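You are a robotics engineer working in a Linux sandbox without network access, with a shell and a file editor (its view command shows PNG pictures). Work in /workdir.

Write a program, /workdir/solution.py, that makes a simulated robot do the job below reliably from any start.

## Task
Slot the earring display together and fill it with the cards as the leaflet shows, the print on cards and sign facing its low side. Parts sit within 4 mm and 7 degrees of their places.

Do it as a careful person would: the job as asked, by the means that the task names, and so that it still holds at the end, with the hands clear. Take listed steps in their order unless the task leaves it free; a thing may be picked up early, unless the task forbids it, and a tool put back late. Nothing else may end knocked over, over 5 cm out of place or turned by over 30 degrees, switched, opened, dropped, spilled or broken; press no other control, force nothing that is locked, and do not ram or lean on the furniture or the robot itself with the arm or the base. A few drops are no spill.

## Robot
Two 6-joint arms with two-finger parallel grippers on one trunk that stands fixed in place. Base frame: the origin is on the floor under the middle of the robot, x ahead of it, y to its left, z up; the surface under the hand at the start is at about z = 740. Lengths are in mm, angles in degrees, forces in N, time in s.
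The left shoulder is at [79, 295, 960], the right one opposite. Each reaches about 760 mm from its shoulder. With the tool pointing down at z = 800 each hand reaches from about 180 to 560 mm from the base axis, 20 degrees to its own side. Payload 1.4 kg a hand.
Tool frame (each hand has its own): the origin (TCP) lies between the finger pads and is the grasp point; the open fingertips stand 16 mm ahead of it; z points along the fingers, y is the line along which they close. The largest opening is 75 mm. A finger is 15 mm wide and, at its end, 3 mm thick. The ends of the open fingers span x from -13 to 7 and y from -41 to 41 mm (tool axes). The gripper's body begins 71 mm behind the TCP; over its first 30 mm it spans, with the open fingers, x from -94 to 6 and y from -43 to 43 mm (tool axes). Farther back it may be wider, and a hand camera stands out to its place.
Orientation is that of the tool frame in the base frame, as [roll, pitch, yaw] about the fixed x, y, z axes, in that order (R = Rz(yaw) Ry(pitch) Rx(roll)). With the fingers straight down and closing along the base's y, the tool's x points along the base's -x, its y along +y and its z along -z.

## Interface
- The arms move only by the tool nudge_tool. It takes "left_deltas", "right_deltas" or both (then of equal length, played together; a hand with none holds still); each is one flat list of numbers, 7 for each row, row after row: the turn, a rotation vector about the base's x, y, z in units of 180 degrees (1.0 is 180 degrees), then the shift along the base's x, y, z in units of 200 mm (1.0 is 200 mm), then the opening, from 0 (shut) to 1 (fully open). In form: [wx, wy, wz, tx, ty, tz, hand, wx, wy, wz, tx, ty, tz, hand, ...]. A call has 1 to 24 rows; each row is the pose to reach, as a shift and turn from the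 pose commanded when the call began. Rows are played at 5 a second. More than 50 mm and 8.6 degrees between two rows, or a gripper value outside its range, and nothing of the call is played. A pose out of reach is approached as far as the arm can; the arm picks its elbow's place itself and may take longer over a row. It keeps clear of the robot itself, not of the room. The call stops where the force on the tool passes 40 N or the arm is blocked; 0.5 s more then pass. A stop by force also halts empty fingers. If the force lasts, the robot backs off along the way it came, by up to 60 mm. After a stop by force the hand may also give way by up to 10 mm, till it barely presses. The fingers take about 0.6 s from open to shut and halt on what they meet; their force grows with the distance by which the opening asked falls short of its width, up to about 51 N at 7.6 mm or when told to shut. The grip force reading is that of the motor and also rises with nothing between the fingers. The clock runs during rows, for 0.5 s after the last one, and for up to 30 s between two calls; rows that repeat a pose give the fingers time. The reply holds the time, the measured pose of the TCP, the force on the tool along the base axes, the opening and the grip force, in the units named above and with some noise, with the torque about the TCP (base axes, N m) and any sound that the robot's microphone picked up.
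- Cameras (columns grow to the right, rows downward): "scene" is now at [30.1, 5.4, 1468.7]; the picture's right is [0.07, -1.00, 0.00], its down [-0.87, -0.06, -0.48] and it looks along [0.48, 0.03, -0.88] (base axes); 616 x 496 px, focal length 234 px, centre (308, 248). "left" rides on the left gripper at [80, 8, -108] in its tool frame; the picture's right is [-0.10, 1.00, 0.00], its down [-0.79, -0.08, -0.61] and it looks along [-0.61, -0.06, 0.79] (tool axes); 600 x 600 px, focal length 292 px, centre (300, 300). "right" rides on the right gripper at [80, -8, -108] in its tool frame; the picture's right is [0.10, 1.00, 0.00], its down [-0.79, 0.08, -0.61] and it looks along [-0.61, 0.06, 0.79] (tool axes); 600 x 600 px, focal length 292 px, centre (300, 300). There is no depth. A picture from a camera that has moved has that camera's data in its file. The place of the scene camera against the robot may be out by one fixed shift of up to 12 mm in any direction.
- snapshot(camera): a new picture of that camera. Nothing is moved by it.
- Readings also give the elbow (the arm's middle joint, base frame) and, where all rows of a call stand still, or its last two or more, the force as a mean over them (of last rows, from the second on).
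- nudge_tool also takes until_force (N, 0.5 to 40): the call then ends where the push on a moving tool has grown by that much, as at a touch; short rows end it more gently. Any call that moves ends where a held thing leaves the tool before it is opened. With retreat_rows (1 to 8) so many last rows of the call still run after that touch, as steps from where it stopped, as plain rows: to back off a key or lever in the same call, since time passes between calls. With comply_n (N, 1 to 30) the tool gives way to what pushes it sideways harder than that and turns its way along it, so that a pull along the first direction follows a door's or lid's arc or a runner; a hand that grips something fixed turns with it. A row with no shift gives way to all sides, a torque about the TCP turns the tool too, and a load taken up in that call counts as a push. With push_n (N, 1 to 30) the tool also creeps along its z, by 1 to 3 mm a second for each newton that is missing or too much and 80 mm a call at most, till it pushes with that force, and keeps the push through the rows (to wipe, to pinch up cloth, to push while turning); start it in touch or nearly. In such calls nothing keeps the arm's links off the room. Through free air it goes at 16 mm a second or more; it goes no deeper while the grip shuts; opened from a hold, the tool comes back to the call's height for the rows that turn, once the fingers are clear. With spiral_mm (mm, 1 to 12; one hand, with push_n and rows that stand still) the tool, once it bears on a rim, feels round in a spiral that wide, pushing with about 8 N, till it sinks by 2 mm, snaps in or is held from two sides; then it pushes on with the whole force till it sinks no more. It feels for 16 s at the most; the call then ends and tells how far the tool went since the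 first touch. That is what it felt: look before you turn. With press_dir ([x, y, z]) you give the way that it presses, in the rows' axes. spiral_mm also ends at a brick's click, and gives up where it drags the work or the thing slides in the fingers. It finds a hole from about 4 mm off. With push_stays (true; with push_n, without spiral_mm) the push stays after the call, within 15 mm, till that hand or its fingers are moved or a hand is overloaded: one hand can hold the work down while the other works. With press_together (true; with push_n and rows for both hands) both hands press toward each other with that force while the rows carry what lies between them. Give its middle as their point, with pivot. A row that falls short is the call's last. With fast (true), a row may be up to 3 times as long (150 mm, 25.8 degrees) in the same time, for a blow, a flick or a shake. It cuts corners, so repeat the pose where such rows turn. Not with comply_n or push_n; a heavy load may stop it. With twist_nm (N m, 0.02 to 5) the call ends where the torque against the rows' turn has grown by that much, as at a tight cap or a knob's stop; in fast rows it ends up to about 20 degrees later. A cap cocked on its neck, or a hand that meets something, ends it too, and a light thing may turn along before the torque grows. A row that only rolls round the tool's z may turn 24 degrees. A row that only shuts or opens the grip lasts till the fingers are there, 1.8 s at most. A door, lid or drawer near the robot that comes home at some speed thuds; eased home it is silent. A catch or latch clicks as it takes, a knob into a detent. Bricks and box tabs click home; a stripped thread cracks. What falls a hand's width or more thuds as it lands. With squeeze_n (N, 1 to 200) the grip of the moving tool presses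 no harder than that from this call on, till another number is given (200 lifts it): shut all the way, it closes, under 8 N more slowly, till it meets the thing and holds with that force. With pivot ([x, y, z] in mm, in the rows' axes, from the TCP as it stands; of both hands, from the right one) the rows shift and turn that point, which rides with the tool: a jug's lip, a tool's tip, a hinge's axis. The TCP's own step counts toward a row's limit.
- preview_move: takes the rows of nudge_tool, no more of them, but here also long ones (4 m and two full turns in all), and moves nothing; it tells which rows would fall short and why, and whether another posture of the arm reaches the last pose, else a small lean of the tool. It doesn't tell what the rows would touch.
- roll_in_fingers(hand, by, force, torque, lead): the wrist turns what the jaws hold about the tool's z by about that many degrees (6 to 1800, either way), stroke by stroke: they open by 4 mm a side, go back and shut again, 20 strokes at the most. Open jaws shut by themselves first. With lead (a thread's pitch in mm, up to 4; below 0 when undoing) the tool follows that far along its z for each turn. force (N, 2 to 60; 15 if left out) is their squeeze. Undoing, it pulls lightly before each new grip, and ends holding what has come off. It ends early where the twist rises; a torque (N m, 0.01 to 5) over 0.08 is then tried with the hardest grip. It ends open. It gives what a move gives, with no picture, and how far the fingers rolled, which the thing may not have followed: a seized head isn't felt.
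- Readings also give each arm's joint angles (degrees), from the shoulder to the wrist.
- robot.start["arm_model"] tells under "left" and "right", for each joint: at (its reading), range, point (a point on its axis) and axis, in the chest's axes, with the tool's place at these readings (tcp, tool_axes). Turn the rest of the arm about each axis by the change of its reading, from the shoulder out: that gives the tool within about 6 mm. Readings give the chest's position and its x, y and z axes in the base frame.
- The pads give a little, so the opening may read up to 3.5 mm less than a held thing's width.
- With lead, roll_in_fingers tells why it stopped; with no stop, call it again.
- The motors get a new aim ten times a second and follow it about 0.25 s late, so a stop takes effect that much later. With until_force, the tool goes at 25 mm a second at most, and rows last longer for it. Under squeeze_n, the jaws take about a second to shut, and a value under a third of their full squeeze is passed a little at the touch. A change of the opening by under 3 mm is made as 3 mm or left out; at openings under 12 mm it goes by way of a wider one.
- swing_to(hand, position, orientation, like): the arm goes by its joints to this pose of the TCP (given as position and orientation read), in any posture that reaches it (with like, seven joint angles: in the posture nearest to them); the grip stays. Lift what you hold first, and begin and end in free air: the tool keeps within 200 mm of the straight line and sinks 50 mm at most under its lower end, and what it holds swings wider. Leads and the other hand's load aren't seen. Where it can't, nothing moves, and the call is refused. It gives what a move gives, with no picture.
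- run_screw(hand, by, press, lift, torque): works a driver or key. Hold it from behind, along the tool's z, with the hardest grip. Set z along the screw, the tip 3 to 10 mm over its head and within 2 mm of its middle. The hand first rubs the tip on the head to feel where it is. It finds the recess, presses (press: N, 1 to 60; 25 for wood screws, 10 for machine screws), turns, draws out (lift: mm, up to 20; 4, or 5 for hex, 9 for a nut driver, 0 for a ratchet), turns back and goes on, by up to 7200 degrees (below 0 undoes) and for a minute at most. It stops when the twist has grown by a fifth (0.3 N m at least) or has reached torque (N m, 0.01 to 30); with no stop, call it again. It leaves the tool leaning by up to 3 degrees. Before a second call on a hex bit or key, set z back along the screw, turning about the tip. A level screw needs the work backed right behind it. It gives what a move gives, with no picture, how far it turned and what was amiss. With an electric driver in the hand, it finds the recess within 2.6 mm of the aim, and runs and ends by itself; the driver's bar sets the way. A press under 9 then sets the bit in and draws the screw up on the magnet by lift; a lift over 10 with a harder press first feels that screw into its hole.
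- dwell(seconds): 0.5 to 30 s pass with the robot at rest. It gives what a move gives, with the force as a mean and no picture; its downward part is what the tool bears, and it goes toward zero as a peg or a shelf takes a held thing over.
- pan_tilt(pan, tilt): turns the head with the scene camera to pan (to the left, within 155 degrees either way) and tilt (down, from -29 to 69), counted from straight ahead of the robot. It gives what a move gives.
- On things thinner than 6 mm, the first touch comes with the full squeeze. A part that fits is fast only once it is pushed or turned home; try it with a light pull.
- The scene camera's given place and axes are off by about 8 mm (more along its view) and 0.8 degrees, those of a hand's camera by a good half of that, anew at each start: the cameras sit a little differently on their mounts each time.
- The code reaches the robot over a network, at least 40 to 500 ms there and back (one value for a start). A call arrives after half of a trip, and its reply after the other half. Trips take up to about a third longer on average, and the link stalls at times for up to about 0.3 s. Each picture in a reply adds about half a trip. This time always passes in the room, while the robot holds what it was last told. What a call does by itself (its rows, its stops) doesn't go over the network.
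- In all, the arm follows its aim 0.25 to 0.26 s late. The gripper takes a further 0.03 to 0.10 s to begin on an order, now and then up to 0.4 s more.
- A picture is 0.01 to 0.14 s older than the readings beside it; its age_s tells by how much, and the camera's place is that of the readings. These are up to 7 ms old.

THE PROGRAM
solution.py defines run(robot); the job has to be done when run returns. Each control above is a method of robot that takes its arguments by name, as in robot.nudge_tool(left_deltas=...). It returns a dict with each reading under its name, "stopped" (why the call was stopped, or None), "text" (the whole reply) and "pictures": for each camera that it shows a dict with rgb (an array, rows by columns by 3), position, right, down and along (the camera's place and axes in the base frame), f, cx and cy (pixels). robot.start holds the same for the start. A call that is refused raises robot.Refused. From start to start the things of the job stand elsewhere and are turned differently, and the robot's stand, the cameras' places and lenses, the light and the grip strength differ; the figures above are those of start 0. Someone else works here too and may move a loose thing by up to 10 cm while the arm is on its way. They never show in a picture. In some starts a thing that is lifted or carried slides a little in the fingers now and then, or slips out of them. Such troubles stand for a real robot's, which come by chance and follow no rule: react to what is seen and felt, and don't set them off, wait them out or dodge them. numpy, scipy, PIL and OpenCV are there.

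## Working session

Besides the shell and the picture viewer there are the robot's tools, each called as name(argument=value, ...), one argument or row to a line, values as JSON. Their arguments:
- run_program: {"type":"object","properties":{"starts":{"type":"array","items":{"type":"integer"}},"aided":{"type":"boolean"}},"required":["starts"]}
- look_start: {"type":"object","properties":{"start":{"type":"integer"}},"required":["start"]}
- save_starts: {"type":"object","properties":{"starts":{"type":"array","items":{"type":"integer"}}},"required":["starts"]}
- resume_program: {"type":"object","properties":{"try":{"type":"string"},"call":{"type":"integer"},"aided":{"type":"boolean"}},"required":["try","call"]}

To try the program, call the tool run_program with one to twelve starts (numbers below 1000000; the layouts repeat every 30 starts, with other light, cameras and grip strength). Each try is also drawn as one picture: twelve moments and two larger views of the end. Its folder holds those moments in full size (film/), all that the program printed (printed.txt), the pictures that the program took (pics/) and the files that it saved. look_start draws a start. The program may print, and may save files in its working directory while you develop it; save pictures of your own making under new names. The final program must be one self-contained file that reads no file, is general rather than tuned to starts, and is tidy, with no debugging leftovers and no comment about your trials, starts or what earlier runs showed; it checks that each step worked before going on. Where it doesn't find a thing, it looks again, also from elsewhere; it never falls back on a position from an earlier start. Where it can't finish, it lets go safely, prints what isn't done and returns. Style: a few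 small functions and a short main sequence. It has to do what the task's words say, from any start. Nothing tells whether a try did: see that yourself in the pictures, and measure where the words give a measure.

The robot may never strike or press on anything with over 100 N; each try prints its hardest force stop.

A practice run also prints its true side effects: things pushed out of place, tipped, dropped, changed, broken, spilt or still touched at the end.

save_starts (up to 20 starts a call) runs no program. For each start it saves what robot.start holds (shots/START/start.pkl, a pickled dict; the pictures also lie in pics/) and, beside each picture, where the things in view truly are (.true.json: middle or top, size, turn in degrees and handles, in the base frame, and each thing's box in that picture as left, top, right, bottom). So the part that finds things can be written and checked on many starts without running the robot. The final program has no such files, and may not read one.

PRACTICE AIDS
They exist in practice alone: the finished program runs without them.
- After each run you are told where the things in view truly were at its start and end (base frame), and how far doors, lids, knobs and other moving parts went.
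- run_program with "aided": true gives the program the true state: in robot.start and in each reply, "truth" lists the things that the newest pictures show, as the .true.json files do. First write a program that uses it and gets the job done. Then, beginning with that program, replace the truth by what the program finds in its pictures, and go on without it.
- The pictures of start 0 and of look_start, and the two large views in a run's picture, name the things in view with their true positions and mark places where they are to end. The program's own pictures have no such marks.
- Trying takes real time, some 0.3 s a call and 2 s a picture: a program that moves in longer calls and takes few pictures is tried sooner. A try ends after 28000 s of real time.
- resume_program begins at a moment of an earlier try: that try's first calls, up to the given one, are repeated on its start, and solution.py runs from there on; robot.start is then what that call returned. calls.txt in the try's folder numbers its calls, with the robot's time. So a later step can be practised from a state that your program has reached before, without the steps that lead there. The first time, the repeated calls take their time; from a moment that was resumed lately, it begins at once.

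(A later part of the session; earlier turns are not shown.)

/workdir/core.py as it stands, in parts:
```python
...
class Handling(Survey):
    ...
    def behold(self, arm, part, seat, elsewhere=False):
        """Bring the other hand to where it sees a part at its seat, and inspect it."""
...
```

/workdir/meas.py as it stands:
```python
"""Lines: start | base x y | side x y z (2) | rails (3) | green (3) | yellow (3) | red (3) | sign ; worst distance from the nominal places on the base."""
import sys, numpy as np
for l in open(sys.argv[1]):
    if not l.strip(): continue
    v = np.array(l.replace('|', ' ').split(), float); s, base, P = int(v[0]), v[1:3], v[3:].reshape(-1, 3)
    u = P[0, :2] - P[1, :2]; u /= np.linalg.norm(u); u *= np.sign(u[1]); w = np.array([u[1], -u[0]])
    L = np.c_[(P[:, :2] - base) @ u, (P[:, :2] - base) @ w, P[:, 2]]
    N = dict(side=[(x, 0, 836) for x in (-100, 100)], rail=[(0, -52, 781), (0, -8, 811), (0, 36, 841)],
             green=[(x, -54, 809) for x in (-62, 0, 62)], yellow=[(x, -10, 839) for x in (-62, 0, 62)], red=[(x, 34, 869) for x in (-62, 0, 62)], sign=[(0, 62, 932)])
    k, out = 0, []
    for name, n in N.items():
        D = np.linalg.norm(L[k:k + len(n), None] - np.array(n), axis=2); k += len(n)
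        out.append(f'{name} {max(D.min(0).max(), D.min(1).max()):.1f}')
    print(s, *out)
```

View /workdir/runs/049_start152/film.png

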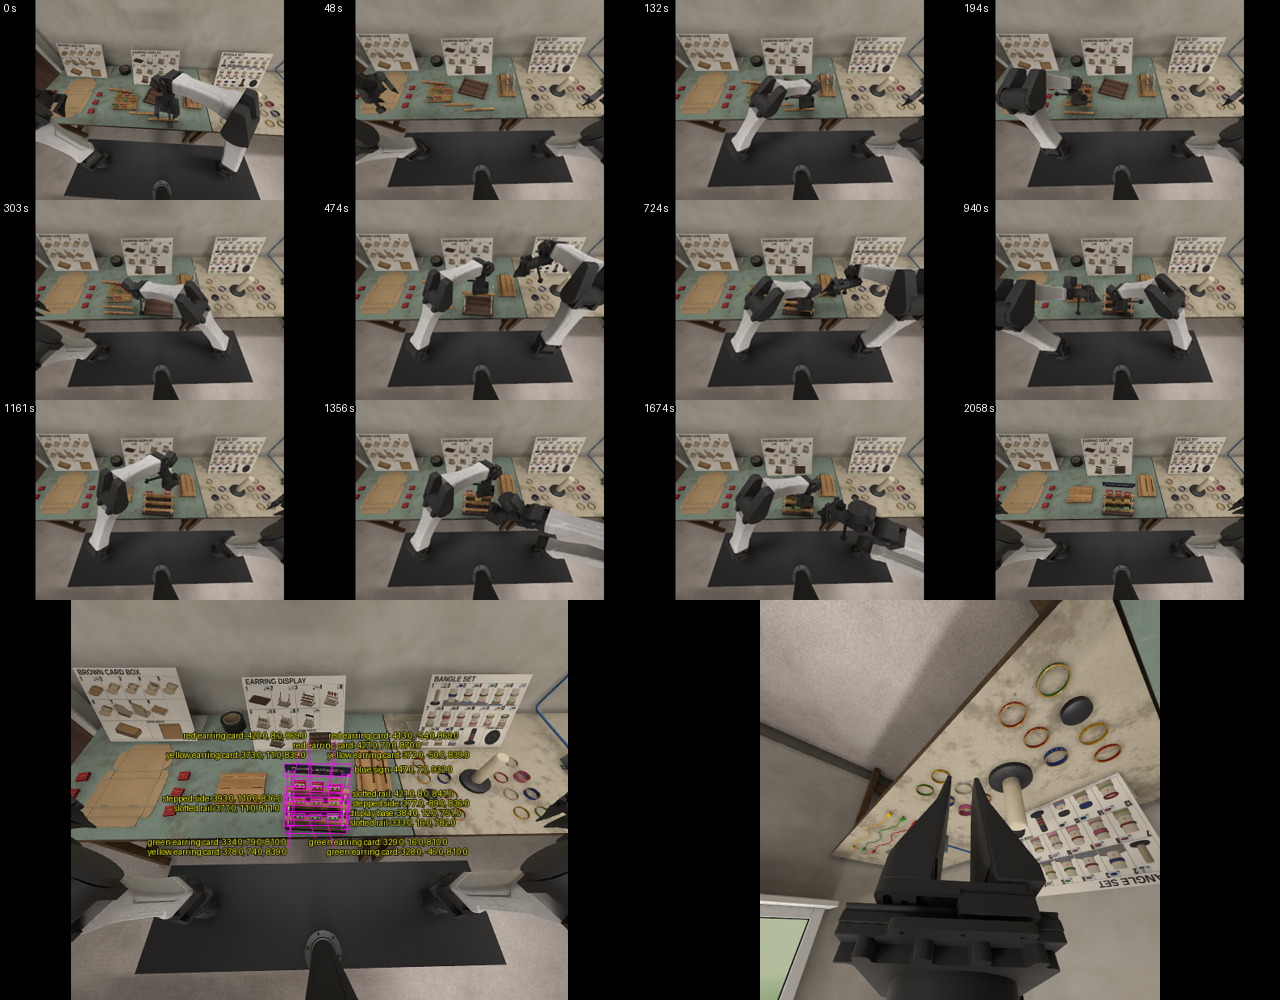

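```bash
cd /workdir
cat > meas2.py <<'E'
import sys, numpy as np
R=[]
for f in sys.argv[1:]:
  for l in open(f):
    if not l.strip(): continue
    v = np.array(l.replace('|', ' ').split(), float); s, base, P = int(v[0]), v[1:3], v[3:].reshape(-1, 3)
    u = P[1, :2] - P[0, :2]; u /= np.linalg.norm(u); u *= -np.sign(u[1])
    x=(P[:, :2] - base) @ u; a,b=sorted(x[:2]); t1,t2=(a+100)/88.5,(b-100)/88.5
    sg=x[-1]; red=x[-4:-1].mean(); rz=sorted(P[2:5,2])
    r=[np.degrees(t1),np.degrees(t2),sg,sg-184*t1,sg-184*t2,np.hypot(sg-184*t1,100*t1),np.hypot(sg-184*t2,100*t2),red]; R.append(r)
    print(s,' '.join(f'{q:5.1f}' for q in r), np.array(rz)-(781,811,841))
print('     t1    t2  signx  vs1   vs2   |1|   |2|   redx'); print('mean',np.round(np.mean(R,0),1),'sd',np.round(np.std(R,0),1))
E
python3 meas2.py t043.txt t049.txt; python3 meas.py t043.txt;  python3 meas.py t049.txt
```

```text
132   0.3  -0.9  -0.9  -1.7   2.0   1.8   2.5  -1.1 [0. 0. 0.]
133   0.6  -0.6   0.4  -1.6   2.5   1.9   2.7   0.5 [0. 0. 0.]
134   1.2  -0.5  -0.7  -4.5   0.8   5.0   1.1   0.3 [0. 0. 0.]
135   0.5   0.2  -2.4  -3.9  -2.9   4.0   2.9   0.3 [0. 0. 0.]
136   0.6  -0.6   0.4  -1.7   2.4   2.0   2.7  -0.4 [0. 1. 0.]
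137   1.8   0.4   1.3  -4.6  -0.0   5.6   0.7   2.0 [0. 0. 0.]
138   1.0  -0.4  -0.3  -3.7   1.1   4.1   1.3   0.1 [0. 0. 0.]
140  -0.2  -1.8  -1.9  -1.4   3.9   1.4   5.1  -1.5 [0. 0. 0.]
141   1.3   0.0   0.0  -4.2   0.0   4.7   0.0   0.7 [0. 0. 0.]
142   0.4  -1.1  -1.3  -2.6   2.1   2.7   2.9  -0.4 [0. 0. 0.]
143   0.8  -0.2  -1.5  -4.0  -0.9   4.2   0.9   0.5 [0. 0. 0.]
150   0.8   0.4  -0.5  -2.9  -1.9   3.2   2.0   0.4 [0. 0. 0.]
151   0.6  -0.1  -0.2  -2.2   0.2   2.4   0.3  -0.4 [0. 0. 0.]
152   1.0   0.8  -0.1  -3.4  -2.6   3.8   3.0   1.1 [1. 0. 0.]
153  -1.3  -1.3  -3.9   0.5   0.2   2.4   2.2  -2.9 [0. 0. 0.]
154   1.8   0.2   1.4  -4.4   0.7   5.4   0.8   1.6 [0. 0. 0.]
155   0.2  -0.1   1.3   0.7   1.6   0.8   1.6   0.4 [0. 0. 0.]
156   0.5  -0.3  -0.1  -1.6   1.0   1.8   1.2  -0.3 [0. 0. 0.]
157  -0.1  -1.2  -0.2   0.1   3.5   0.2   4.1  -0.7 [0. 0. 0.]
158   1.7   0.3   1.7  -3.8   0.9   4.9   1.0   2.3 [0. 0. 0.]
159  -0.6  -1.5  -1.6   0.3   3.1   1.1   4.0  -2.3 [0. 0. 0.]
160  -0.4  -0.9  -3.2  -1.9  -0.3   2.1   1.6  -1.3 [0. 0. 0.]
161   0.6  -0.6  -1.4  -3.5   0.6   3.6   1.2  -0.5 [0. 0. 0.]
     t1    t2  signx  vs1   vs2   |1|   |2|   redx
mean [ 0.6 -0.4 -0.6 -2.4  0.8  3.   2.  -0.1] sd [0.8 0.7 1.4 1.6 1.8 1.5 1.3 1.2]
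132 side 1.4 rail 1.0 green 1.3 yellow 2.2 red 2.3 sign 1.0
133 side 1.1 rail 0.3 green 2.6 yellow 2.1 red 2.7 sign 0.4
134 side 1.9 rail 0.7 green 3.0 yellow 2.5 red 2.6 sign 0.8
135 side 0.8 rail 0.9 green 2.1 yellow 2.0 red 2.3 sign 2.4
136 side 1.0 rail 1.0 green 1.2 yellow 2.7 red 3.4 sign 0.4
137 side 2.9 rail 1.4 green 2.6 yellow 2.8 red 3.0 sign 1.4
138 side 1.7 rail 0.9 green 2.2 yellow 2.0 red 2.2 sign 0.4
140 side 2.8 rail 1.6 green 2.2 yellow 2.2 red 3.0 sign 1.9
141 side 2.0 rail 1.0 green 2.2 yellow 2.0 red 2.2 sign 0.0
142 side 1.7 rail 1.0 green 2.2 yellow 2.0 red 2.2 sign 1.4
143 side 1.2 rail 0.6 green 2.2 yellow 2.2 red 2.2 sign 1.5
150 side 1.3 rail 1.0 green 3.0 yellow 2.9 red 3.2 sign 0.6
151 side 1.1 rail 1.0 green 2.2 yellow 2.2 red 2.7 sign 0.3
152 side 1.9 rail 1.9 green 3.0 yellow 3.1 red 4.4 sign 1.2
153 side 2.1 rail 2.9 green 3.2 yellow 2.6 red 4.2 sign 4.0
154 side 2.8 rail 1.6 green 1.6 yellow 3.1 red 3.2 sign 1.5
155 side 0.6 rail 0.9 green 2.8 yellow 2.6 red 2.5 sign 1.3
156 side 0.9 rail 0.8 green 2.7 yellow 2.2 red 2.6 sign 1.2
157 side 1.8 rail 0.8 green 2.3 yellow 2.6 red 2.2 sign 0.3
158 side 2.7 rail 2.1 green 2.9 yellow 3.4 red 3.5 sign 1.8
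159 side 2.3 rail 1.5 green 1.7 yellow 2.8 red 3.3 sign 1.7
160 side 1.4 rail 1.0 green 2.6 yellow 2.3 red 1.9 sign 3.2
161 side 1.1 rail 0.3 green 2.4 yellow 2.4 red 2.3 sign 1.4
```

```bash
cd /workdir && grep -n "_bear = " -A12 dev.py | cut -c1-330; for s in 158 156; do echo "== $s"; grep -vE " look | go | hover |^(left|right|chest|head)|L0|L1|PUSH|PULL|SURVEY" runs/050_start$s/log.txt | awk '/CK.*3|ck03/{f=1} f' | cut -c1-190 | head -70; done
```

```text
91:_bear = Handling.bear
92-def bear(s, arm, part, pushes, **k):
93-    who = sys._getframe(1).f_code.co_name; _bear(s, arm, part, pushes, **k); seat = s.seats[part] if who in ('square', 'tamp') else s.curseat
94-    R = seat.pose[:3, :3]
95-    log('  ', 'squared' if who == 'square' else 'pressed' if k else 'eased', ' '.join(fmt(f @ R) for p, f in pushes), '->', endstr(seat, part), f'lean{s.lean():.1f}' if part.shape is RAIL else '')
96-Handling.bear = bear
97-trace(Display, 'raking', lambda s, r, rail: f'ease{s.ease(rail, level(rail.pose)):.1f} ' + f'{fmt(unpose(rail.pose)[[0,1,5]])} ' + (f'{r.arm.name} {tilt(r.grip)} lean{np.degrees(np.arcsin(r.grip[2,1])):.0f} n{len(r.goal)} merit{r.merit:.1f} cost{r.cost:.1f}' if r else 'None'))
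98-trace(Handling, 'centre', lambda s, r, arm, seat: endstr(seat, s.sign))
99-trace(Display, 'rake', lambda s, r, rail, p: f'-> {fmt(unpose(rail.pose)[[0,1,5]])} wanted {fmt(unpose(p.goal[-1])[[0,1,5]])}')
100-_al = Arm.alight
101-def al(s, tool, up):
102-    _al(s, tool, up)
103-    s.errs = getattr(s, 'errs', 0) + 1
== 158
== 156
```

```bash
cd /workdir && cat src/p4*.py
```

```text
# ---------------------------------------------------------------- moving an arm

SHUT = 0.3


class Stopped(Trouble):
    """A move that the robot ended early."""


class Arm(Linkage):
    """Moves are given as true joint angles; the aim leads each joint by what its friction holds back."""
    FRICTION = np.array([0.08, 0.6, 0.25, 0.2, 0.15, 0.17])
    STIFFNESS = np.array([80, 80, 80, 10, 10, 10]) * RAD

    def __init__(self, robot, belief, name):
        super().__init__(belief, name, robot.start)
        self.robot, self.held, self.asked, self.claim, self.empty = robot, None, 75.0, NOTHING, 0.0
        self.aim, self.bias = self.q.copy(), np.zeros(6)
        self.rest = np.array([55 * np.sign(self.shoulder[1, 3]), -8, 98, 72, 0, 0])

    @property
    def hand(self):
        """The solids that ride on the tool."""
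        solids = jaws(self.opening)
        return np.concatenate([solids, moved(self.held.seat, self.held.shape.solids)]) if self.held else solids

    @property
    def solids(self):
        return self.body(self.true_q, self.hand)

    def play(self, aims, **options):
        for first in range(0, len(aims), 24):
            played = [self.aim, *np.clip(aims[first:first + 24], LOWEST - (0, 0, 7, 0, 0, 0), HIGHEST)]
            tools = [chain(self.shoulder, aim)[-1] for aim in played]
            rows = [(*unpose(tool @ inv(tools[0]))[3:] / 180, *(tool - tools[0])[:3, 3] / 200, self.asked / 75) for tool in tools[1:]]
            reply = self.robot.nudge_tool(**{self.name + "_deltas": np.ravel(rows).tolist()}, **options)
            self.read(reply)
            self.aim = played[-1]
            if reply["stopped"]:
                self.aim, self.bias = self.q.copy(), np.zeros(6)
                if re.search(self.name + " hand.*left the tool", reply["stopped"]):
                    self.empty = np.inf
                raise Stopped(f"the {self.name} arm was stopped: {reply['stopped']}")
            if short := re.search(r"out of reach.*row (\d+):.*short by ([\d.]+) mm", reply["text"]):
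                row = min(int(short[1]), len(rows))
                share = min(float(short[2]) / max(norm((tools[row] - tools[row - 1])[:3, 3]), 1), 1)
                self.aim = played[row] + share * (played[row - 1] - played[row])
                raise Stopped(f"the {self.name} arm cannot go that far")
            if self.held and self.opening < self.empty:
                raise Stopped(f"the {self.held.name} has slipped out")

    def steps(self, a, b, size):
        """Joint angles from a to b, so close that no part of the hand goes much farther than size between two."""
        turn = abs(b - a)[[0, 4, 5]].sum() + abs((b - a)[1:4].sum())
        count = int(max(norm((b - a) * (9, 8, 6, 5, 4, 3)) / size, turn / 8)) + 1
        return [a + (b - a) * (k + 1) / count for k in range(count)]

    def aim_for(self, q):
        return q - self.error(weight_torques(chain(self.shoulder, q))) + self.bias

    def learn(self, short):
        """Lead the joints by what they fell short, as far as that shows at the tool."""
        poses = chain(self.shoulder, self.q)
        effect = np.array([adjoint(inv(poses[-1]) @ M)[:, 3:] @ axis for M, axis in zip(poses, AXES)]) * (1, 1, 1, 3, 3, 3)
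        self.bias = np.clip(self.bias + np.linalg.solve(effect @ effect.T + 4 * np.eye(6), effect @ effect.T @ short), -1.5, 1.5)

    def follow(self, way, pace=27.0):
        """Go through these true joint angles in free air."""
        aims, last, lead = [], self.aim, np.clip(self.aim - self.q - self.bias, -self.FRICTION, self.FRICTION)
        for before, q in zip([self.true_q] + way, way):
            lead = np.clip(lead + 8 * (q - before), -self.FRICTION, self.FRICTION)
            aim = self.aim_for(q) + lead
            aims += self.steps(last, aim, pace)
            last = aim
        if len(aims) > 2:
            aims.insert(-1, (aims[-2] + 2 * aims[-1]) / 3)
        self.play(aims + [last])
        self.learn(0.5 * (way[-1] - self.true_q))
        if norm((self.tool(way[-1]) - self.pose)[:3, 3]) > 25:
            raise Stopped(f"the {self.name} arm fell short")

    def recount(self):
        """Put a large lead down to a slip in the count of the commanded pose."""
        excess = self.bias - np.clip(self.bias, -0.6, 0.6)
        self.aim, self.bias = self.aim - excess, self.bias - excess

    def rebase(self):
        """Come to rest, and make the pose that is read there the commanded one."""
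        reply = self.robot.dwell(seconds=1)
        self.read(reply)
        position, orientation, joints = (list(reply[f"{self.name}_{key}"]) for key in ("position", "orientation", "joint angles"))
        with contextlib.suppress(self.robot.Refused):
            self.robot.swing_to(hand=self.name, position=position, orientation=orientation, like=joints)
            self.aim, self.bias = self.q.copy(), np.zeros(6)

    def alight(self, tool, up):
        """Come down to a tool pose with every joint arriving from a fixed side, so that its friction repeats."""
        goal = self.joints(tool)
        down = goal - self.joints(pose(*6 * unit(np.array(up))) @ tool)
        sense = np.where(down < -0.02, -1, 1)
        aim = self.aim_for(goal) + sense * self.FRICTION
        back = aim - down - sense * (2 * self.FRICTION + 0.25)
        self.play(self.steps(self.aim, back, 16) + [back, aim - down, aim - down / 2, aim, aim])
        self.learn(0.85 * (goal - self.true_q))

    def hover(self, goal, grip, tolerance, span=0.0, up=(0, 0, 1)):
        """Bring what is or will be in a grip, out to a span along it, to a pose from which it can sink straight down."""
        for attempt in range(8):
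            self.alight(goal @ grip, up)
            off = abs(unpose(inv(goal) @ self.pose @ inv(grip)))
            off[1] += off[5] * RAD * span
            if (off < np.multiply(tolerance, 1 + attempt / 8)).all():
                return True
        return False

    def pull(self, tool, pace=12.0):
        """Move the aim on by what the tool lacks of a pose, however far it trails."""
        aim = self.aim + self.joints(tool) - self.true_q
        self.play(self.steps(self.aim, aim, pace))

    def press(self, *pushes, sink=0.0):
        """Push with forces on points, each on top of those before it, as from a place that lies deeper by sink."""
        poses, lead, aims = chain(self.root.pose, self.true_q), np.zeros(6), [self.aim]
        slack = self.q + self.bias + self.joints(raised(self.pose, -sink)) - self.true_q
        for point, force in pushes:
            torque = np.array([np.cross(point - M[:3, 3], force) @ M[:3, :3] @ axis for M, axis in zip(poses, AXES)])
            lead = lead + torque / 1000 / self.STIFFNESS
            aims += self.steps(aims[-1], slack + lead + np.clip(lead, -self.FRICTION, self.FRICTION), 12)
        self.play(aims[1:] + aims[-1:])
        self.belief.fade(self.slack, 1, self.SLACK / 2)

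    def relax(self):
        """Stop pressing on whatever the hand touches."""
        self.play(self.steps(self.aim, self.q + self.bias, 12))

    def grip(self, opening, force=200):
        self.asked = opening
        self.play([self.aim] * (3 if force > 50 else 12), squeeze_n=force)
```

```bash
cd /workdir && for s in 158 156 157; do echo "== $s"; grep -E "lean-?[0-9]|reseat|insert rail|STEP|step|ck0" runs/050_start$s/log.txt | grep -v raking | cut -c1-170 | head -42; done
```

```text
== 158
STEP 0 survey call 0 t 0 real 0 cpu 1
STEP 1 set_base call 36 t 90.0 real 69 cpu 10
 38 t91 plan rail right [0.0 0.0 20.0] tilt0 flip0 lean0
STEP 2 set_sides call 87 t 199.9 real 401 cpu 58
 87 t200 plan side right [22.0 0.0 88.0] tilt39 flip0 lean0
 136 t270 plan side right [22.0 0.0 88.0] tilt39 flip0 lean0
STEP 3 set_rails call 188 t 347.8 real 539 cpu 68
 188 t348 plan rail right [0.0 0.0 20.0] tilt-15 flip1 lean0
   pressed [-0.0 0.0 -7.0] -> [-1.1 -0.4 0.0] [1.0 0.0 0.5] r0.4 lean-1.2
   squared [-0.0 0.0 -14.0] [5.3 0.0 -0.0] -> [-1.1 -0.3 -0.1] [1.1 0.1 0.1] r0.3 lean-1.0
   squared [-0.0 0.0 -14.0] [6.3 0.0 -0.0] -> [-0.9 -0.3 -0.0] [1.7 0.3 -0.3] r0.1 lean0.5
 253 t448 plan rail right [-30.0 0.0 20.0] tilt0 flip0 lean0
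   pressed [0.0 0.0 -7.0] -> [-1.7 0.0 3.4] [0.5 0.3 0.0] r0.3 lean2.0
   eased [0.0 0.0 -2.5] [1.5 -0.0 0.0] [0.0 0.0 0.0] -> [-1.6 0.0 3.3] [0.4 0.1 -0.0] r0.3 lean2.1
   eased [0.0 0.0 -2.5] [2.7 0.0 0.0] [0.0 0.0 0.0] -> [-1.5 -0.0 3.2] [0.4 0.0 -0.2] r0.2 lean2.2
   eased [0.0 0.0 -2.5] [3.9 0.0 0.0] [0.0 0.0 0.0] -> [-1.4 -0.0 3.2] [0.4 0.0 0.0] r0.3 lean2.2
   eased [0.0 0.0 -2.5] [3.9 -0.0 -0.0] [0.0 0.0 0.0] -> [-1.4 -0.0 3.2] [0.4 0.0 -0.3] r0.2 lean2.1
   pressed [0.0 0.0 -2.0] [0.0 0.0 -11.9] -> [-1.5 0.0 3.3] [0.4 0.0 0.0] r0.3 lean2.1
   pressed [0.0 0.0 -2.0] [0.0 0.0 -16.1] -> [-1.3 0.0 3.1] [0.5 0.1 -0.3] r0.2 lean2.0
   pressed [0.0 0.0 -2.0] [0.0 0.0 -16.1] -> [-1.2 -0.0 2.9] [0.5 0.1 -0.1] r0.3 lean2.0
 352 t583 hold rail o32 right [30.0 0.0 20.0] tilt-0 flip1 lean0 m9.6
   pressed [-0.0 0.0 -7.0] -> [-0.6 -0.1 2.8] [0.4 -0.3 0.2] r0.3 lean1.7
   pressed [-0.0 0.0 -2.0] [-0.0 0.0 -11.9] -> [-0.4 -0.1 2.7] [0.5 -0.3 0.6] r0.3 lean1.8
   pressed [-0.0 0.0 -2.0] [-0.0 0.0 -16.1] -> [-0.4 -0.1 2.6] [0.5 -0.3 0.5] r0.5 lean1.8
   pressed [-0.0 0.0 -2.0] [-0.0 0.0 -16.1] -> [-0.3 -0.1 2.6] [0.6 -0.2 0.4] r0.6 lean1.8
 403 t642 hold rail o32 right [0.0 0.0 20.0] tilt-0 flip1 lean0 m11.7
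   pressed [-0.0 0.0 -7.0] -> [-1.1 -0.4 0.4] [0.1 -0.1 0.1] r0.1 lean1.7
 434 t686 plan rail right [0.0 0.0 20.0] tilt0 flip0 lean0
   pressed [-0.0 0.0 -7.0] -> [-1.1 -0.4 0.9] [-0.1 0.2 0.6] r-0.2 lean1.1
 481 t753 hold rail o32 right [-60.0 0.0 20.0] tilt-28 flip0 lean0 m5.9
   squared [-0.0 0.0 -14.0] [-5.0 -0.0 0.0] -> [-1.0 -0.3 -0.3] [0.6 0.3 -1.2] r0.1 lean-1.0
   squared [-0.0 0.0 -14.0] [6.4 0.0 -0.0] -> [-0.9 -0.3 -0.3] [1.7 -0.3 -0.3] r-0.2 lean-0.5
   squared [-0.0 -0.0 -14.0] [6.7 0.0 -0.0] -> [-0.9 -0.2 -0.2] [2.1 -0.0 -0.5] r-0.2 lean0.3
 527 t812 hold rail o32 right [60.0 0.0 20.0] tilt-0 flip1 lean0 m9.3
   pressed [-4.8 -0.0 -2.0] [-0.0 0.0 -7.0] -> [-1.0 -0.2 0.1] [-0.5 0.2 0.0] r-0.0 lean1.2
 555 t850 hold rail o32 left [-30.0 0.0 20.0] tilt28 flip0 lean0 m8.0
   squared [-0.0 0.0 -14.0] [-5.6 -0.0 0.0] -> [-1.0 -0.0 -0.0] [0.7 0.1 -0.1] r0.1 lean-0.5
 594 t918 hold rail o32 right [60.0 0.0 20.0] tilt-0 flip1 lean0 m5.6
   pressed [-1.4 -0.0 -2.0] [-0.0 0.0 -7.0] -> [-0.9 0.1 0.1] [1.0 -0.3 -0.1] r-0.3 lean0.9
 632 t984 hold rail o32 left [-30.0 0.0 20.0] tilt28 flip0 lean0 m0.7
   eased [-0.0 0.0 -2.5] [1.5 0.0 0.0] [0.0 0.0 0.0] -> [-1.3 0.3 3.2] [1.0 -0.1 -0.5] r-0.0 lean1.2
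   pressed [-0.0 0.0 -2.0] [-0.0 0.0 -7.0] -> [-0.9 0.1 0.0] [1.1 -0.3 -0.3] r-0.0 lean0.3
== 156
STEP 0 survey call 0 t 0 real 0 cpu 1
STEP 1 set_base call 37 t 97.9 real 67 cpu 10
 39 t99 plan rail left [-30.0 0.0 20.0] tilt-28 flip1 lean0
 65 t180 plan rail left [-30.0 0.0 20.0] tilt15 flip1 lean0
 89 t233 plan rail left [0.0 0.0 20.0] tilt-15 flip1 lean0
STEP 2 set_sides call 146 t 326.5 real 493 cpu 68
 146 t326 plan side right [22.0 0.0 88.0] tilt39 flip0 lean0
 198 t410 plan side right [22.0 0.0 88.0] tilt39 flip0 lean0
STEP 3 set_rails call 248 t 490.0 real 644 cpu 80
 248 t490 plan rail right [0.0 0.0 20.0] tilt-15 flip1 lean0
   eased [-0.0 0.0 -2.5] [1.5 0.0 -0.0] [0.0 0.0 0.0] -> [-3.2 -0.4 -0.2] [0.8 0.1 0.7] r0.1 lean2.2
   pressed [-0.0 0.0 -7.0] -> [-0.4 -0.2 -0.5] [0.7 0.1 -0.8] r-0.0 lean1.0
   squared [-0.0 0.0 -14.0] [-5.0 -0.0 0.0] -> [-0.5 0.0 -0.4] [0.3 -0.0 -0.6] r0.1 lean0.8
   squared [-0.0 0.0 -14.0] [-6.0 -0.0 0.0] -> [-1.4 -0.0 -0.2] [-0.1 0.0 -0.7] r0.3 lean-0.1
 318 t600 plan rail left [60.0 0.0 20.0] tilt-15 flip1 lean0
   pressed [0.0 0.0 -7.0] -> [-0.6 -0.2 -0.1] [0.1 0.2 -0.1] r0.0 lean0.4
 375 t700 plan rail left [-30.0 0.0 23.0] tilt15 flip0 lean0
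   pressed [0.0 0.0 -7.0] -> [-0.3 0.5 -0.5] [0.5 -0.1 0.1] r0.3 lean-1.0
 437 t810 hold rail o32 right [60.0 0.0 20.0] tilt-0 flip1 lean0 m5.6
   pressed [-0.0 0.0 -2.0] [-0.0 0.0 -7.0] -> [0.2 0.6 -1.0] [0.9 -0.3 -0.3] r-0.1 lean-1.0
   squared [-0.0 0.0 -14.0] [5.1 -0.0 -0.0] -> [1.7 0.5 -1.1] [1.0 -0.3 -0.5] r-0.0 lean0.3
 482 t887 hold rail o32 right [-30.0 0.0 20.0] tilt-0 flip1 lean0 m3.1
   eased [-0.0 0.0 -2.5] [-0.0 1.5 -0.0] [0.0 0.0 0.0] -> [0.3 -0.7 6.5] [0.0 -0.1 -0.4] r0.3 lean0.7
   pressed [1.0 0.0 -2.0] [-0.0 0.0 -7.0] -> [-0.3 -0.2 -0.3] [-0.8 0.3 -0.4] r0.4 lean0.6
STEP 8 set_sign call 548 t 1021.9 real 1129 cpu 113
 555 t1039 plan sign right [0.0 0.0 42.0] tilt-36 flip1 lean0
   pressed [0.0 0.0 -7.0] -> [-0.6 0.4 -0.5] [0.5 -0.1 0.4] r0.1 lean0.9
== 157
STEP 0 survey call 0 t 0 real 1 cpu 1
STEP 1 set_base call 36 t 96.4 real 72 cpu 10
STEP 2 set_sides call 62 t 163.2 real 395 cpu 63
 62 t163 plan side right [22.0 0.0 88.0] tilt39 flip0 lean0
 95 t229 plan side right [22.0 0.0 88.0] tilt46 flip0 lean0
 95 t229 hold side o20 right [18.6 0.0 97.4] tilt45 flip0 lean0 m8.5
 95 t229 hold side o68 right [42.0 14.0 86.5] tilt-0 flip0 lean-0 m0.8
 95 t229 hold side o30 left [62.0 13.0 145.0] tilt-153 flip1 lean0 m0.1
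STEP 2 set_sides call 108 t 255.5 real 451 cpu 70
 108 t256 plan side right [22.2 0.0 87.9] tilt46 flip0 lean-0
 145 t304 plan side right [22.0 0.0 88.0] tilt39 flip0 lean0
STEP 3 set_rails call 196 t 379.9 real 569 cpu 79
 196 t380 plan rail right [-30.0 0.0 20.0] tilt0 flip0 lean0
   pressed [0.0 0.0 -7.0] -> [-0.1 0.4 -0.6] [1.1 -0.2 0.0] r0.1 lean1.0
   squared [0.0 0.0 -14.0] [-5.0 0.0 -0.0] -> [-0.4 0.2 -0.4] [1.1 -0.2 0.1] r0.1 lean1.1
   squared [0.0 0.0 -14.0] [-6.4 0.0 -0.0] -> [-0.6 0.2 -0.3] [1.1 -0.2 0.0] r0.1 lean1.1
   squared [0.0 0.0 -14.0] [-7.7 0.0 -0.0] -> [-0.5 0.2 -0.4] [0.9 -0.2 0.2] r-0.0 lean0.4
 264 t475 plan rail left [60.0 0.0 20.0] tilt-15 flip1 lean0
   pressed [0.0 0.0 -7.0] -> [-0.9 -0.4 0.1] [0.8 0.1 0.0] r-0.3 lean-1.2
 325 t574 hold rail o32 right [60.0 0.0 20.0] tilt-0 flip1 lean0 m5.6
   pressed [0.0 0.0 -2.0] [0.0 0.0 -7.0] -> [-0.4 0.4 -0.6] [0.8 -0.4 -0.6] r0.1 lean-0.6
   squared [0.0 0.0 -14.0] [4.1 -0.0 0.0] -> [0.2 0.4 -0.5] [0.8 -0.4 -0.6] r-0.1 lean1.6
   squared [0.0 0.0 -14.0] [-7.5 0.0 -0.0] -> [-0.5 0.3 -0.5] [0.9 -0.3 -0.5] r0.3 lean0.6
   squared [0.0 0.0 -14.0] [-6.8 0.0 -0.0] -> [-0.5 0.3 -0.4] [0.9 -0.2 -0.5] r0.6 lean0.4
 380 t654 hold rail o32 right [-30.0 0.0 20.0] tilt-0 flip1 lean0 m3.1
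   pressed [2.5 0.0 -2.0] [0.0 0.0 -7.0] -> [-0.2 -0.1 -0.1] [1.2 0.4 -0.5] r0.0 lean-0.2
 411 t701 plan rail left [-50.0 5.9 23.6] tilt0 flip0 lean-27
STEP 3 set_rails call 436 t 754.3 real 962 cpu 103
 436 t754 plan rail left [-47.5 -0.0 26.4] tilt-1 flip0 lean-0
   pressed [0.0 0.0 -7.0] -> [-0.3 -0.1 0.2] [0.1 -0.0 0.3] r0.1 lean1.7
 480 t819 hold rail o32 right [-30.0 0.0 20.0] tilt-0 flip1 lean0 m3.1
   pressed [0.0 0.0 -2.0] [0.0 0.0 -7.0] -> [-0.1 0.2 -0.1] [1.4 0.1 -0.6] r0.2 lean1.0
STEP 8 set_sign call 541 t 942.7 real 1108 cpu 114
 541 t943 plan sign right [0.0 0.0 42.0] tilt-36 flip1 lean0
```

```bash
cd /workdir && cat > meas3.py <<'E'
import sys, numpy as np
A=[]
for f in sys.argv[1:]:
  for l in open(f):
    if not l.strip(): continue
    v = np.array(l.replace('|', ' ').split(), float); s, base, P = int(v[0]), v[1:3], v[3:].reshape(-1, 3)
    rows=[P[0:2,:2]]+[P[k:k+3,:2] for k in (5,8,11)]
    u=np.linalg.svd(np.concatenate([r-r.mean(0) for r in rows]))[2][0]; u*=-np.sign(u[1]); w=np.array([-u[1],u[0]])
    L=np.c_[(P[:,:2]-base)@u,(P[:,:2]-base)@w,P[:,2]]
    R=L[2:5][np.argsort(L[2:5,2])]-[(0,-52,781),(0,-8,811),(0,36,841)]
    C=[L[k:k+3][np.argsort(L[k:k+3,0])]-[(x,y,z) for x in (-62,0,62)] for k,y,z in ((5,-52,809),(8,-8,839),(11,36,869))]
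    for c,r in zip(C,R): A+=list(c[:,1]-r[1])
    f1=lambda a:' '.join(f'{q:4.1f}' for q in a)
    print(s,'side y',f1(L[:2,1]),'| rail x',f1(R[:,0]),'y',f1(R[:,1]),'| red x',f1(C[2][:,0]),'y',f1(C[2][:,1]),'z',f1(C[2][:,2]))
print(np.histogram(A,np.arange(-6,3,.5)))
E
python3 meas3.py t043.txt t049.txt; grep -n "def watch" -A32 src/p5*.py src/p6*.py | cut -d- -f3- | cut -c1-170; grep -n "def travel" -A26 src/p5*.py | cut -c1-170; grep -n "HEAVED\|^SLOTTED\|^PINCHED" src/*.py | cut -c1-220
```

```text
132 side y  0.3 -0.4 | rail x -0.4 -0.1 -0.9 y -0.3 -0.1  0.1 | red x -0.9 -0.9 -1.3 y -3.6  0.1 -2.3 z  0.0  0.0  0.0
133 side y  0.6  0.4 | rail x  0.3  0.2  0.1 y -0.0  0.0  0.0 | red x  0.1  0.2  1.2 y  0.5 -4.0 -4.4 z  0.0  0.0  0.0
134 side y -0.5 -0.3 | rail x  0.3  0.3  0.4 y -0.6 -0.1 -0.5 | red x  0.2  0.0  0.5 y -4.4 -4.6 -2.7 z  0.0  0.0  0.0
135 side y  0.0  0.0 | rail x -0.4  0.6  0.5 y  0.8  0.0  0.1 | red x  0.6  0.6 -0.2 y -4.2 -1.9 -2.6 z  0.0  0.0  0.0
136 side y -0.0  0.0 | rail x  0.5  0.1 -0.4 y  0.0  0.0 -0.0 | red x -0.4 -0.4 -0.4 y  1.3  1.0  0.6 z  0.0  0.0  1.0
137 side y -1.0  0.2 | rail x  0.8  1.0  1.2 y -0.2 -0.2 -0.2 | red x  1.9  1.7  1.7 y -2.4 -4.3 -4.0 z  0.0  0.0  0.0
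138 side y  1.0  0.1 | rail x  0.3  0.7  1.0 y -0.2  0.0  0.2 | red x  0.2  0.3  0.3 y -3.9 -2.9 -0.8 z  0.0  0.0  0.0
140 side y -0.3 -0.5 | rail x -0.5 -1.5 -1.6 y -0.1  0.1  0.2 | red x -1.1 -1.7 -1.7 y -4.7 -0.8 -3.9 z  0.0  0.0  0.0
141 side y  1.4 -1.5 | rail x -0.8 -0.1  1.5 y  0.0  0.0 -0.0 | red x  0.5  1.5  1.5 y -3.1 -4.0 -0.9 z  0.0  0.0  0.0
142 side y -0.3  1.2 | rail x -0.2 -0.2 -0.4 y  0.8 -0.1  0.1 | red x -0.2 -1.0 -0.8 y -4.7 -4.0 -3.1 z  0.0  0.0  0.0
143 side y  0.8 -0.5 | rail x -0.6 -0.3  0.4 y  0.4  0.4 -0.5 | red x  0.5  1.1  0.5 y -3.8 -2.4 -3.6 z  0.0  0.0  0.0
150 side y -0.6 -0.7 | rail x  0.4  0.1  0.8 y -0.8 -0.9 -0.7 | red x -0.2  0.9  0.6 y -5.2 -5.1 -4.6 z  0.0  0.0  0.0
151 side y  0.6  0.6 | rail x  0.2  0.4 -0.2 y  0.0  0.9  0.7 | red x -0.6 -0.2 -0.4 y -3.7  0.7 -2.3 z  0.0  0.0  0.0
152 side y  1.7  0.6 | rail x -0.2  1.5  1.2 y  0.8  1.1  1.2 | red x  1.0  1.3  1.7 y  2.6  0.2 -2.2 z  1.0  0.0  0.0
153 side y -0.7 -0.1 | rail x -0.7 -1.3 -2.9 y -1.0 -1.0 -0.9 | red x -3.0 -3.0 -3.0 y -4.9 -4.9 -4.9 z  0.0  0.0  0.0
154 side y  0.1 -0.9 | rail x -0.3  0.6  1.5 y -0.2  0.0 -0.8 | red x  1.6  1.8  1.8 y -4.2 -4.8 -3.4 z  0.0  0.0  0.0
155 side y -0.1 -0.9 | rail x -0.6 -0.0  0.7 y -0.5 -0.1 -0.7 | red x  0.7  0.7  0.2 y -4.2 -0.7 -1.2 z  0.0  0.0  0.0
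156 side y -0.8 -0.2 | rail x -0.1  0.4  0.0 y -0.8 -0.1 -0.5 | red x -0.3 -0.3 -0.5 y -4.1 -4.6 -4.2 z  0.0  0.0  0.0
157 side y -0.3  0.4 | rail x  0.0 -0.5 -0.9 y -0.1  0.0  0.1 | red x -0.3 -1.2 -1.0 y -4.4 -3.9 -3.4 z  0.0  0.0  0.0
158 side y -0.3 -0.4 | rail x  0.5  1.8  2.0 y -0.2 -0.9 -0.7 | red x  2.0  2.3  2.4 y -4.0 -4.7 -3.4 z  0.0  0.0  0.0
159 side y  0.3 -0.0 | rail x -0.9 -1.0 -1.4 y  0.3 -0.5 -0.3 | red x -2.3 -2.7 -1.8 y -4.2 -3.7 -4.0 z  0.0  0.0  0.0
160 side y -0.5  0.7 | rail x  0.5 -0.8 -1.2 y -0.3  0.0  0.3 | red x -1.7 -1.5 -1.2 y -1.2 -2.7 -3.2 z  0.0  0.0  0.0
161 side y  0.6  0.4 | rail x -0.4 -0.2 -0.1 y -0.0  0.0  0.0 | red x -0.2 -1.1 -0.1 y -3.4  0.0 -2.6 z  0.0  0.0  0.0
(array([ 0,  1, 12, 38, 49, 24, 17, 14, 10,  8,  9,  7, 13,  3,  2,  0,  0]), array([-6. , -5.5, -5. , -4.5, -4. , -3.5, -3. , -2.5, -2. , -1.5, -1. ,
       -0.5,  0. ,  0.5,  1. ,  1.5,  2. ,  2.5]))
src/p5_bench.py:127:    def watch(self, arm, thing, anchors=(), elsewhere=False, front=None):
        """Take the hand's camera to where it sees a thing well, unless it does already."""
        middle, weights = thing.solids.mean((0, 1)), (1, 1, 1, 0.3, 1, 1)
        solids, now = np.concatenate([self.solids(), self.other(arm).solids]), arm.true_q

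        def cost(q):
            screens = np.concatenate([solids, arm.body(q, arm.hand)[:-3]])
            way = norm(q - now)
            haze = np.sqrt(self.haze(arm.tool(q) @ arm.camera.seat, thing, anchors, screens) @ weights)
            return haze * (1 + way / 500) * (3 if elsewhere and way < 35 else 1) * (0.7 if way == 0 else 1)
        options = self.viewpoints(arm, middle, front, 40) + [now] * (not elsewhere)
        for q in sorted(options, key=cost)[:6]:
            way = [] if q is now else self.route(arm, q)
            if way is not None:
                return self.go(arm, way)
        raise Trouble(f"no way to look at the {thing.name}")

    # ---- moving

    def wander(self, arm, q, towards):
        """Joint angles a random step on: up and in towards the shoulder, or part of the way to others."""
        if self.random.random() < 0.5:
            return q + (towards - q) * self.random.uniform(0, 0.7, 6) + self.random.normal((0, -5, 0, 0, 0, 0), 7)
        tool = arm.tool(q)
        inward = unit((arm.shoulder - tool)[:3, 3] * (1, 1, 0)) * self.random.uniform(-0.1, 1.2)
        return arm.joints(pose(*self.random.uniform(15, 130) * (inward + self.random.normal((0, 0, 1), 0.2))) @ tool)

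    def route(self, arm, goal):
        """Joint angles that lead the arm to a goal clear of everything, by a wide margin and with its load over the table if it can; or None."""
        clear, hand = self.clearance(arm), arm.hand
        ends = [(arm.tool(q), clear(q, hand)) for q in (arm.true_q, goal)]

        def passable(q):
192:    def travel(self, arm, goal, then=(), stay=False):
193-        """Go to a goal; unless it is to stay, the other arm makes way if it is too near there or at the joint angles that follow."""
194-        other = self.other(arm)
195-        crowded = not stay and any(gap(arm.body(q, arm.hand), other.solids, 70) < 25 + FREE for q in [goal, *then])
196-        way = None if crowded else self.route(arm, goal)
197-        if way is None and not stay and norm(other.true_q - other.rest) > 10:
198-            self.go(other, self.route(other, other.rest))
199-            way = self.route(arm, goal)
200-        if way is None:
201-            raise Trouble(f"no free way for the {arm.name} arm")
202-        self.go(arm, way)
203-
204-    def park(self):
205-        for arm in self.arms:
206-            if norm(arm.true_q - arm.rest) > 10:
207-                self.travel(arm, arm.rest)
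208-
209-    def way_out(self, arm, clear, tool, hand, rise=0.0):
210-        """Joint angles from a tool pose, first risen upright, out to free air; and the least room on that way."""
211-        inward = unit((arm.shoulder - tool)[:3, 3] * (1, 1, 0))
212-        best = None, -99.0
213-        for direction in unit(np.array([(0, 0, 1), (0, 0, 1) - tool[:3, 2], 0.45 * inward + (0, 0, 1), -tool[:3, 2]])):
214-            way, least = [], 99.0
215-            for length in range(0, 150, 8):
216-                way.append(arm.joints(pose(*direction * length) @ raised(tool, rise)))
217-                room = clear(way[-1], hand)
218-                least = min(least, arm.leeway(way[-1]), room + max(4 - length / 4, 0))
src/p5_bench.py:10:PINCHED = np.array([0.6, 0.1, 0.6, 0.2, 0.8, 0.15])
src/p5_bench.py:13:HEAVED = np.array([0.3, 0.2, 3, 0.5, 1, 0.1])
src/p5_bench.py:14:SLOTTED = {SIDE: np.array([0.2, 0.15, 0.3, 0.9, 0.2, 0.1]), RAIL: np.array([0.6, 0.2, 0.5, 0.6, 0.25, 0.1]),
src/p7_handling.py:294:                bearer.doubt(HEAVED)
```

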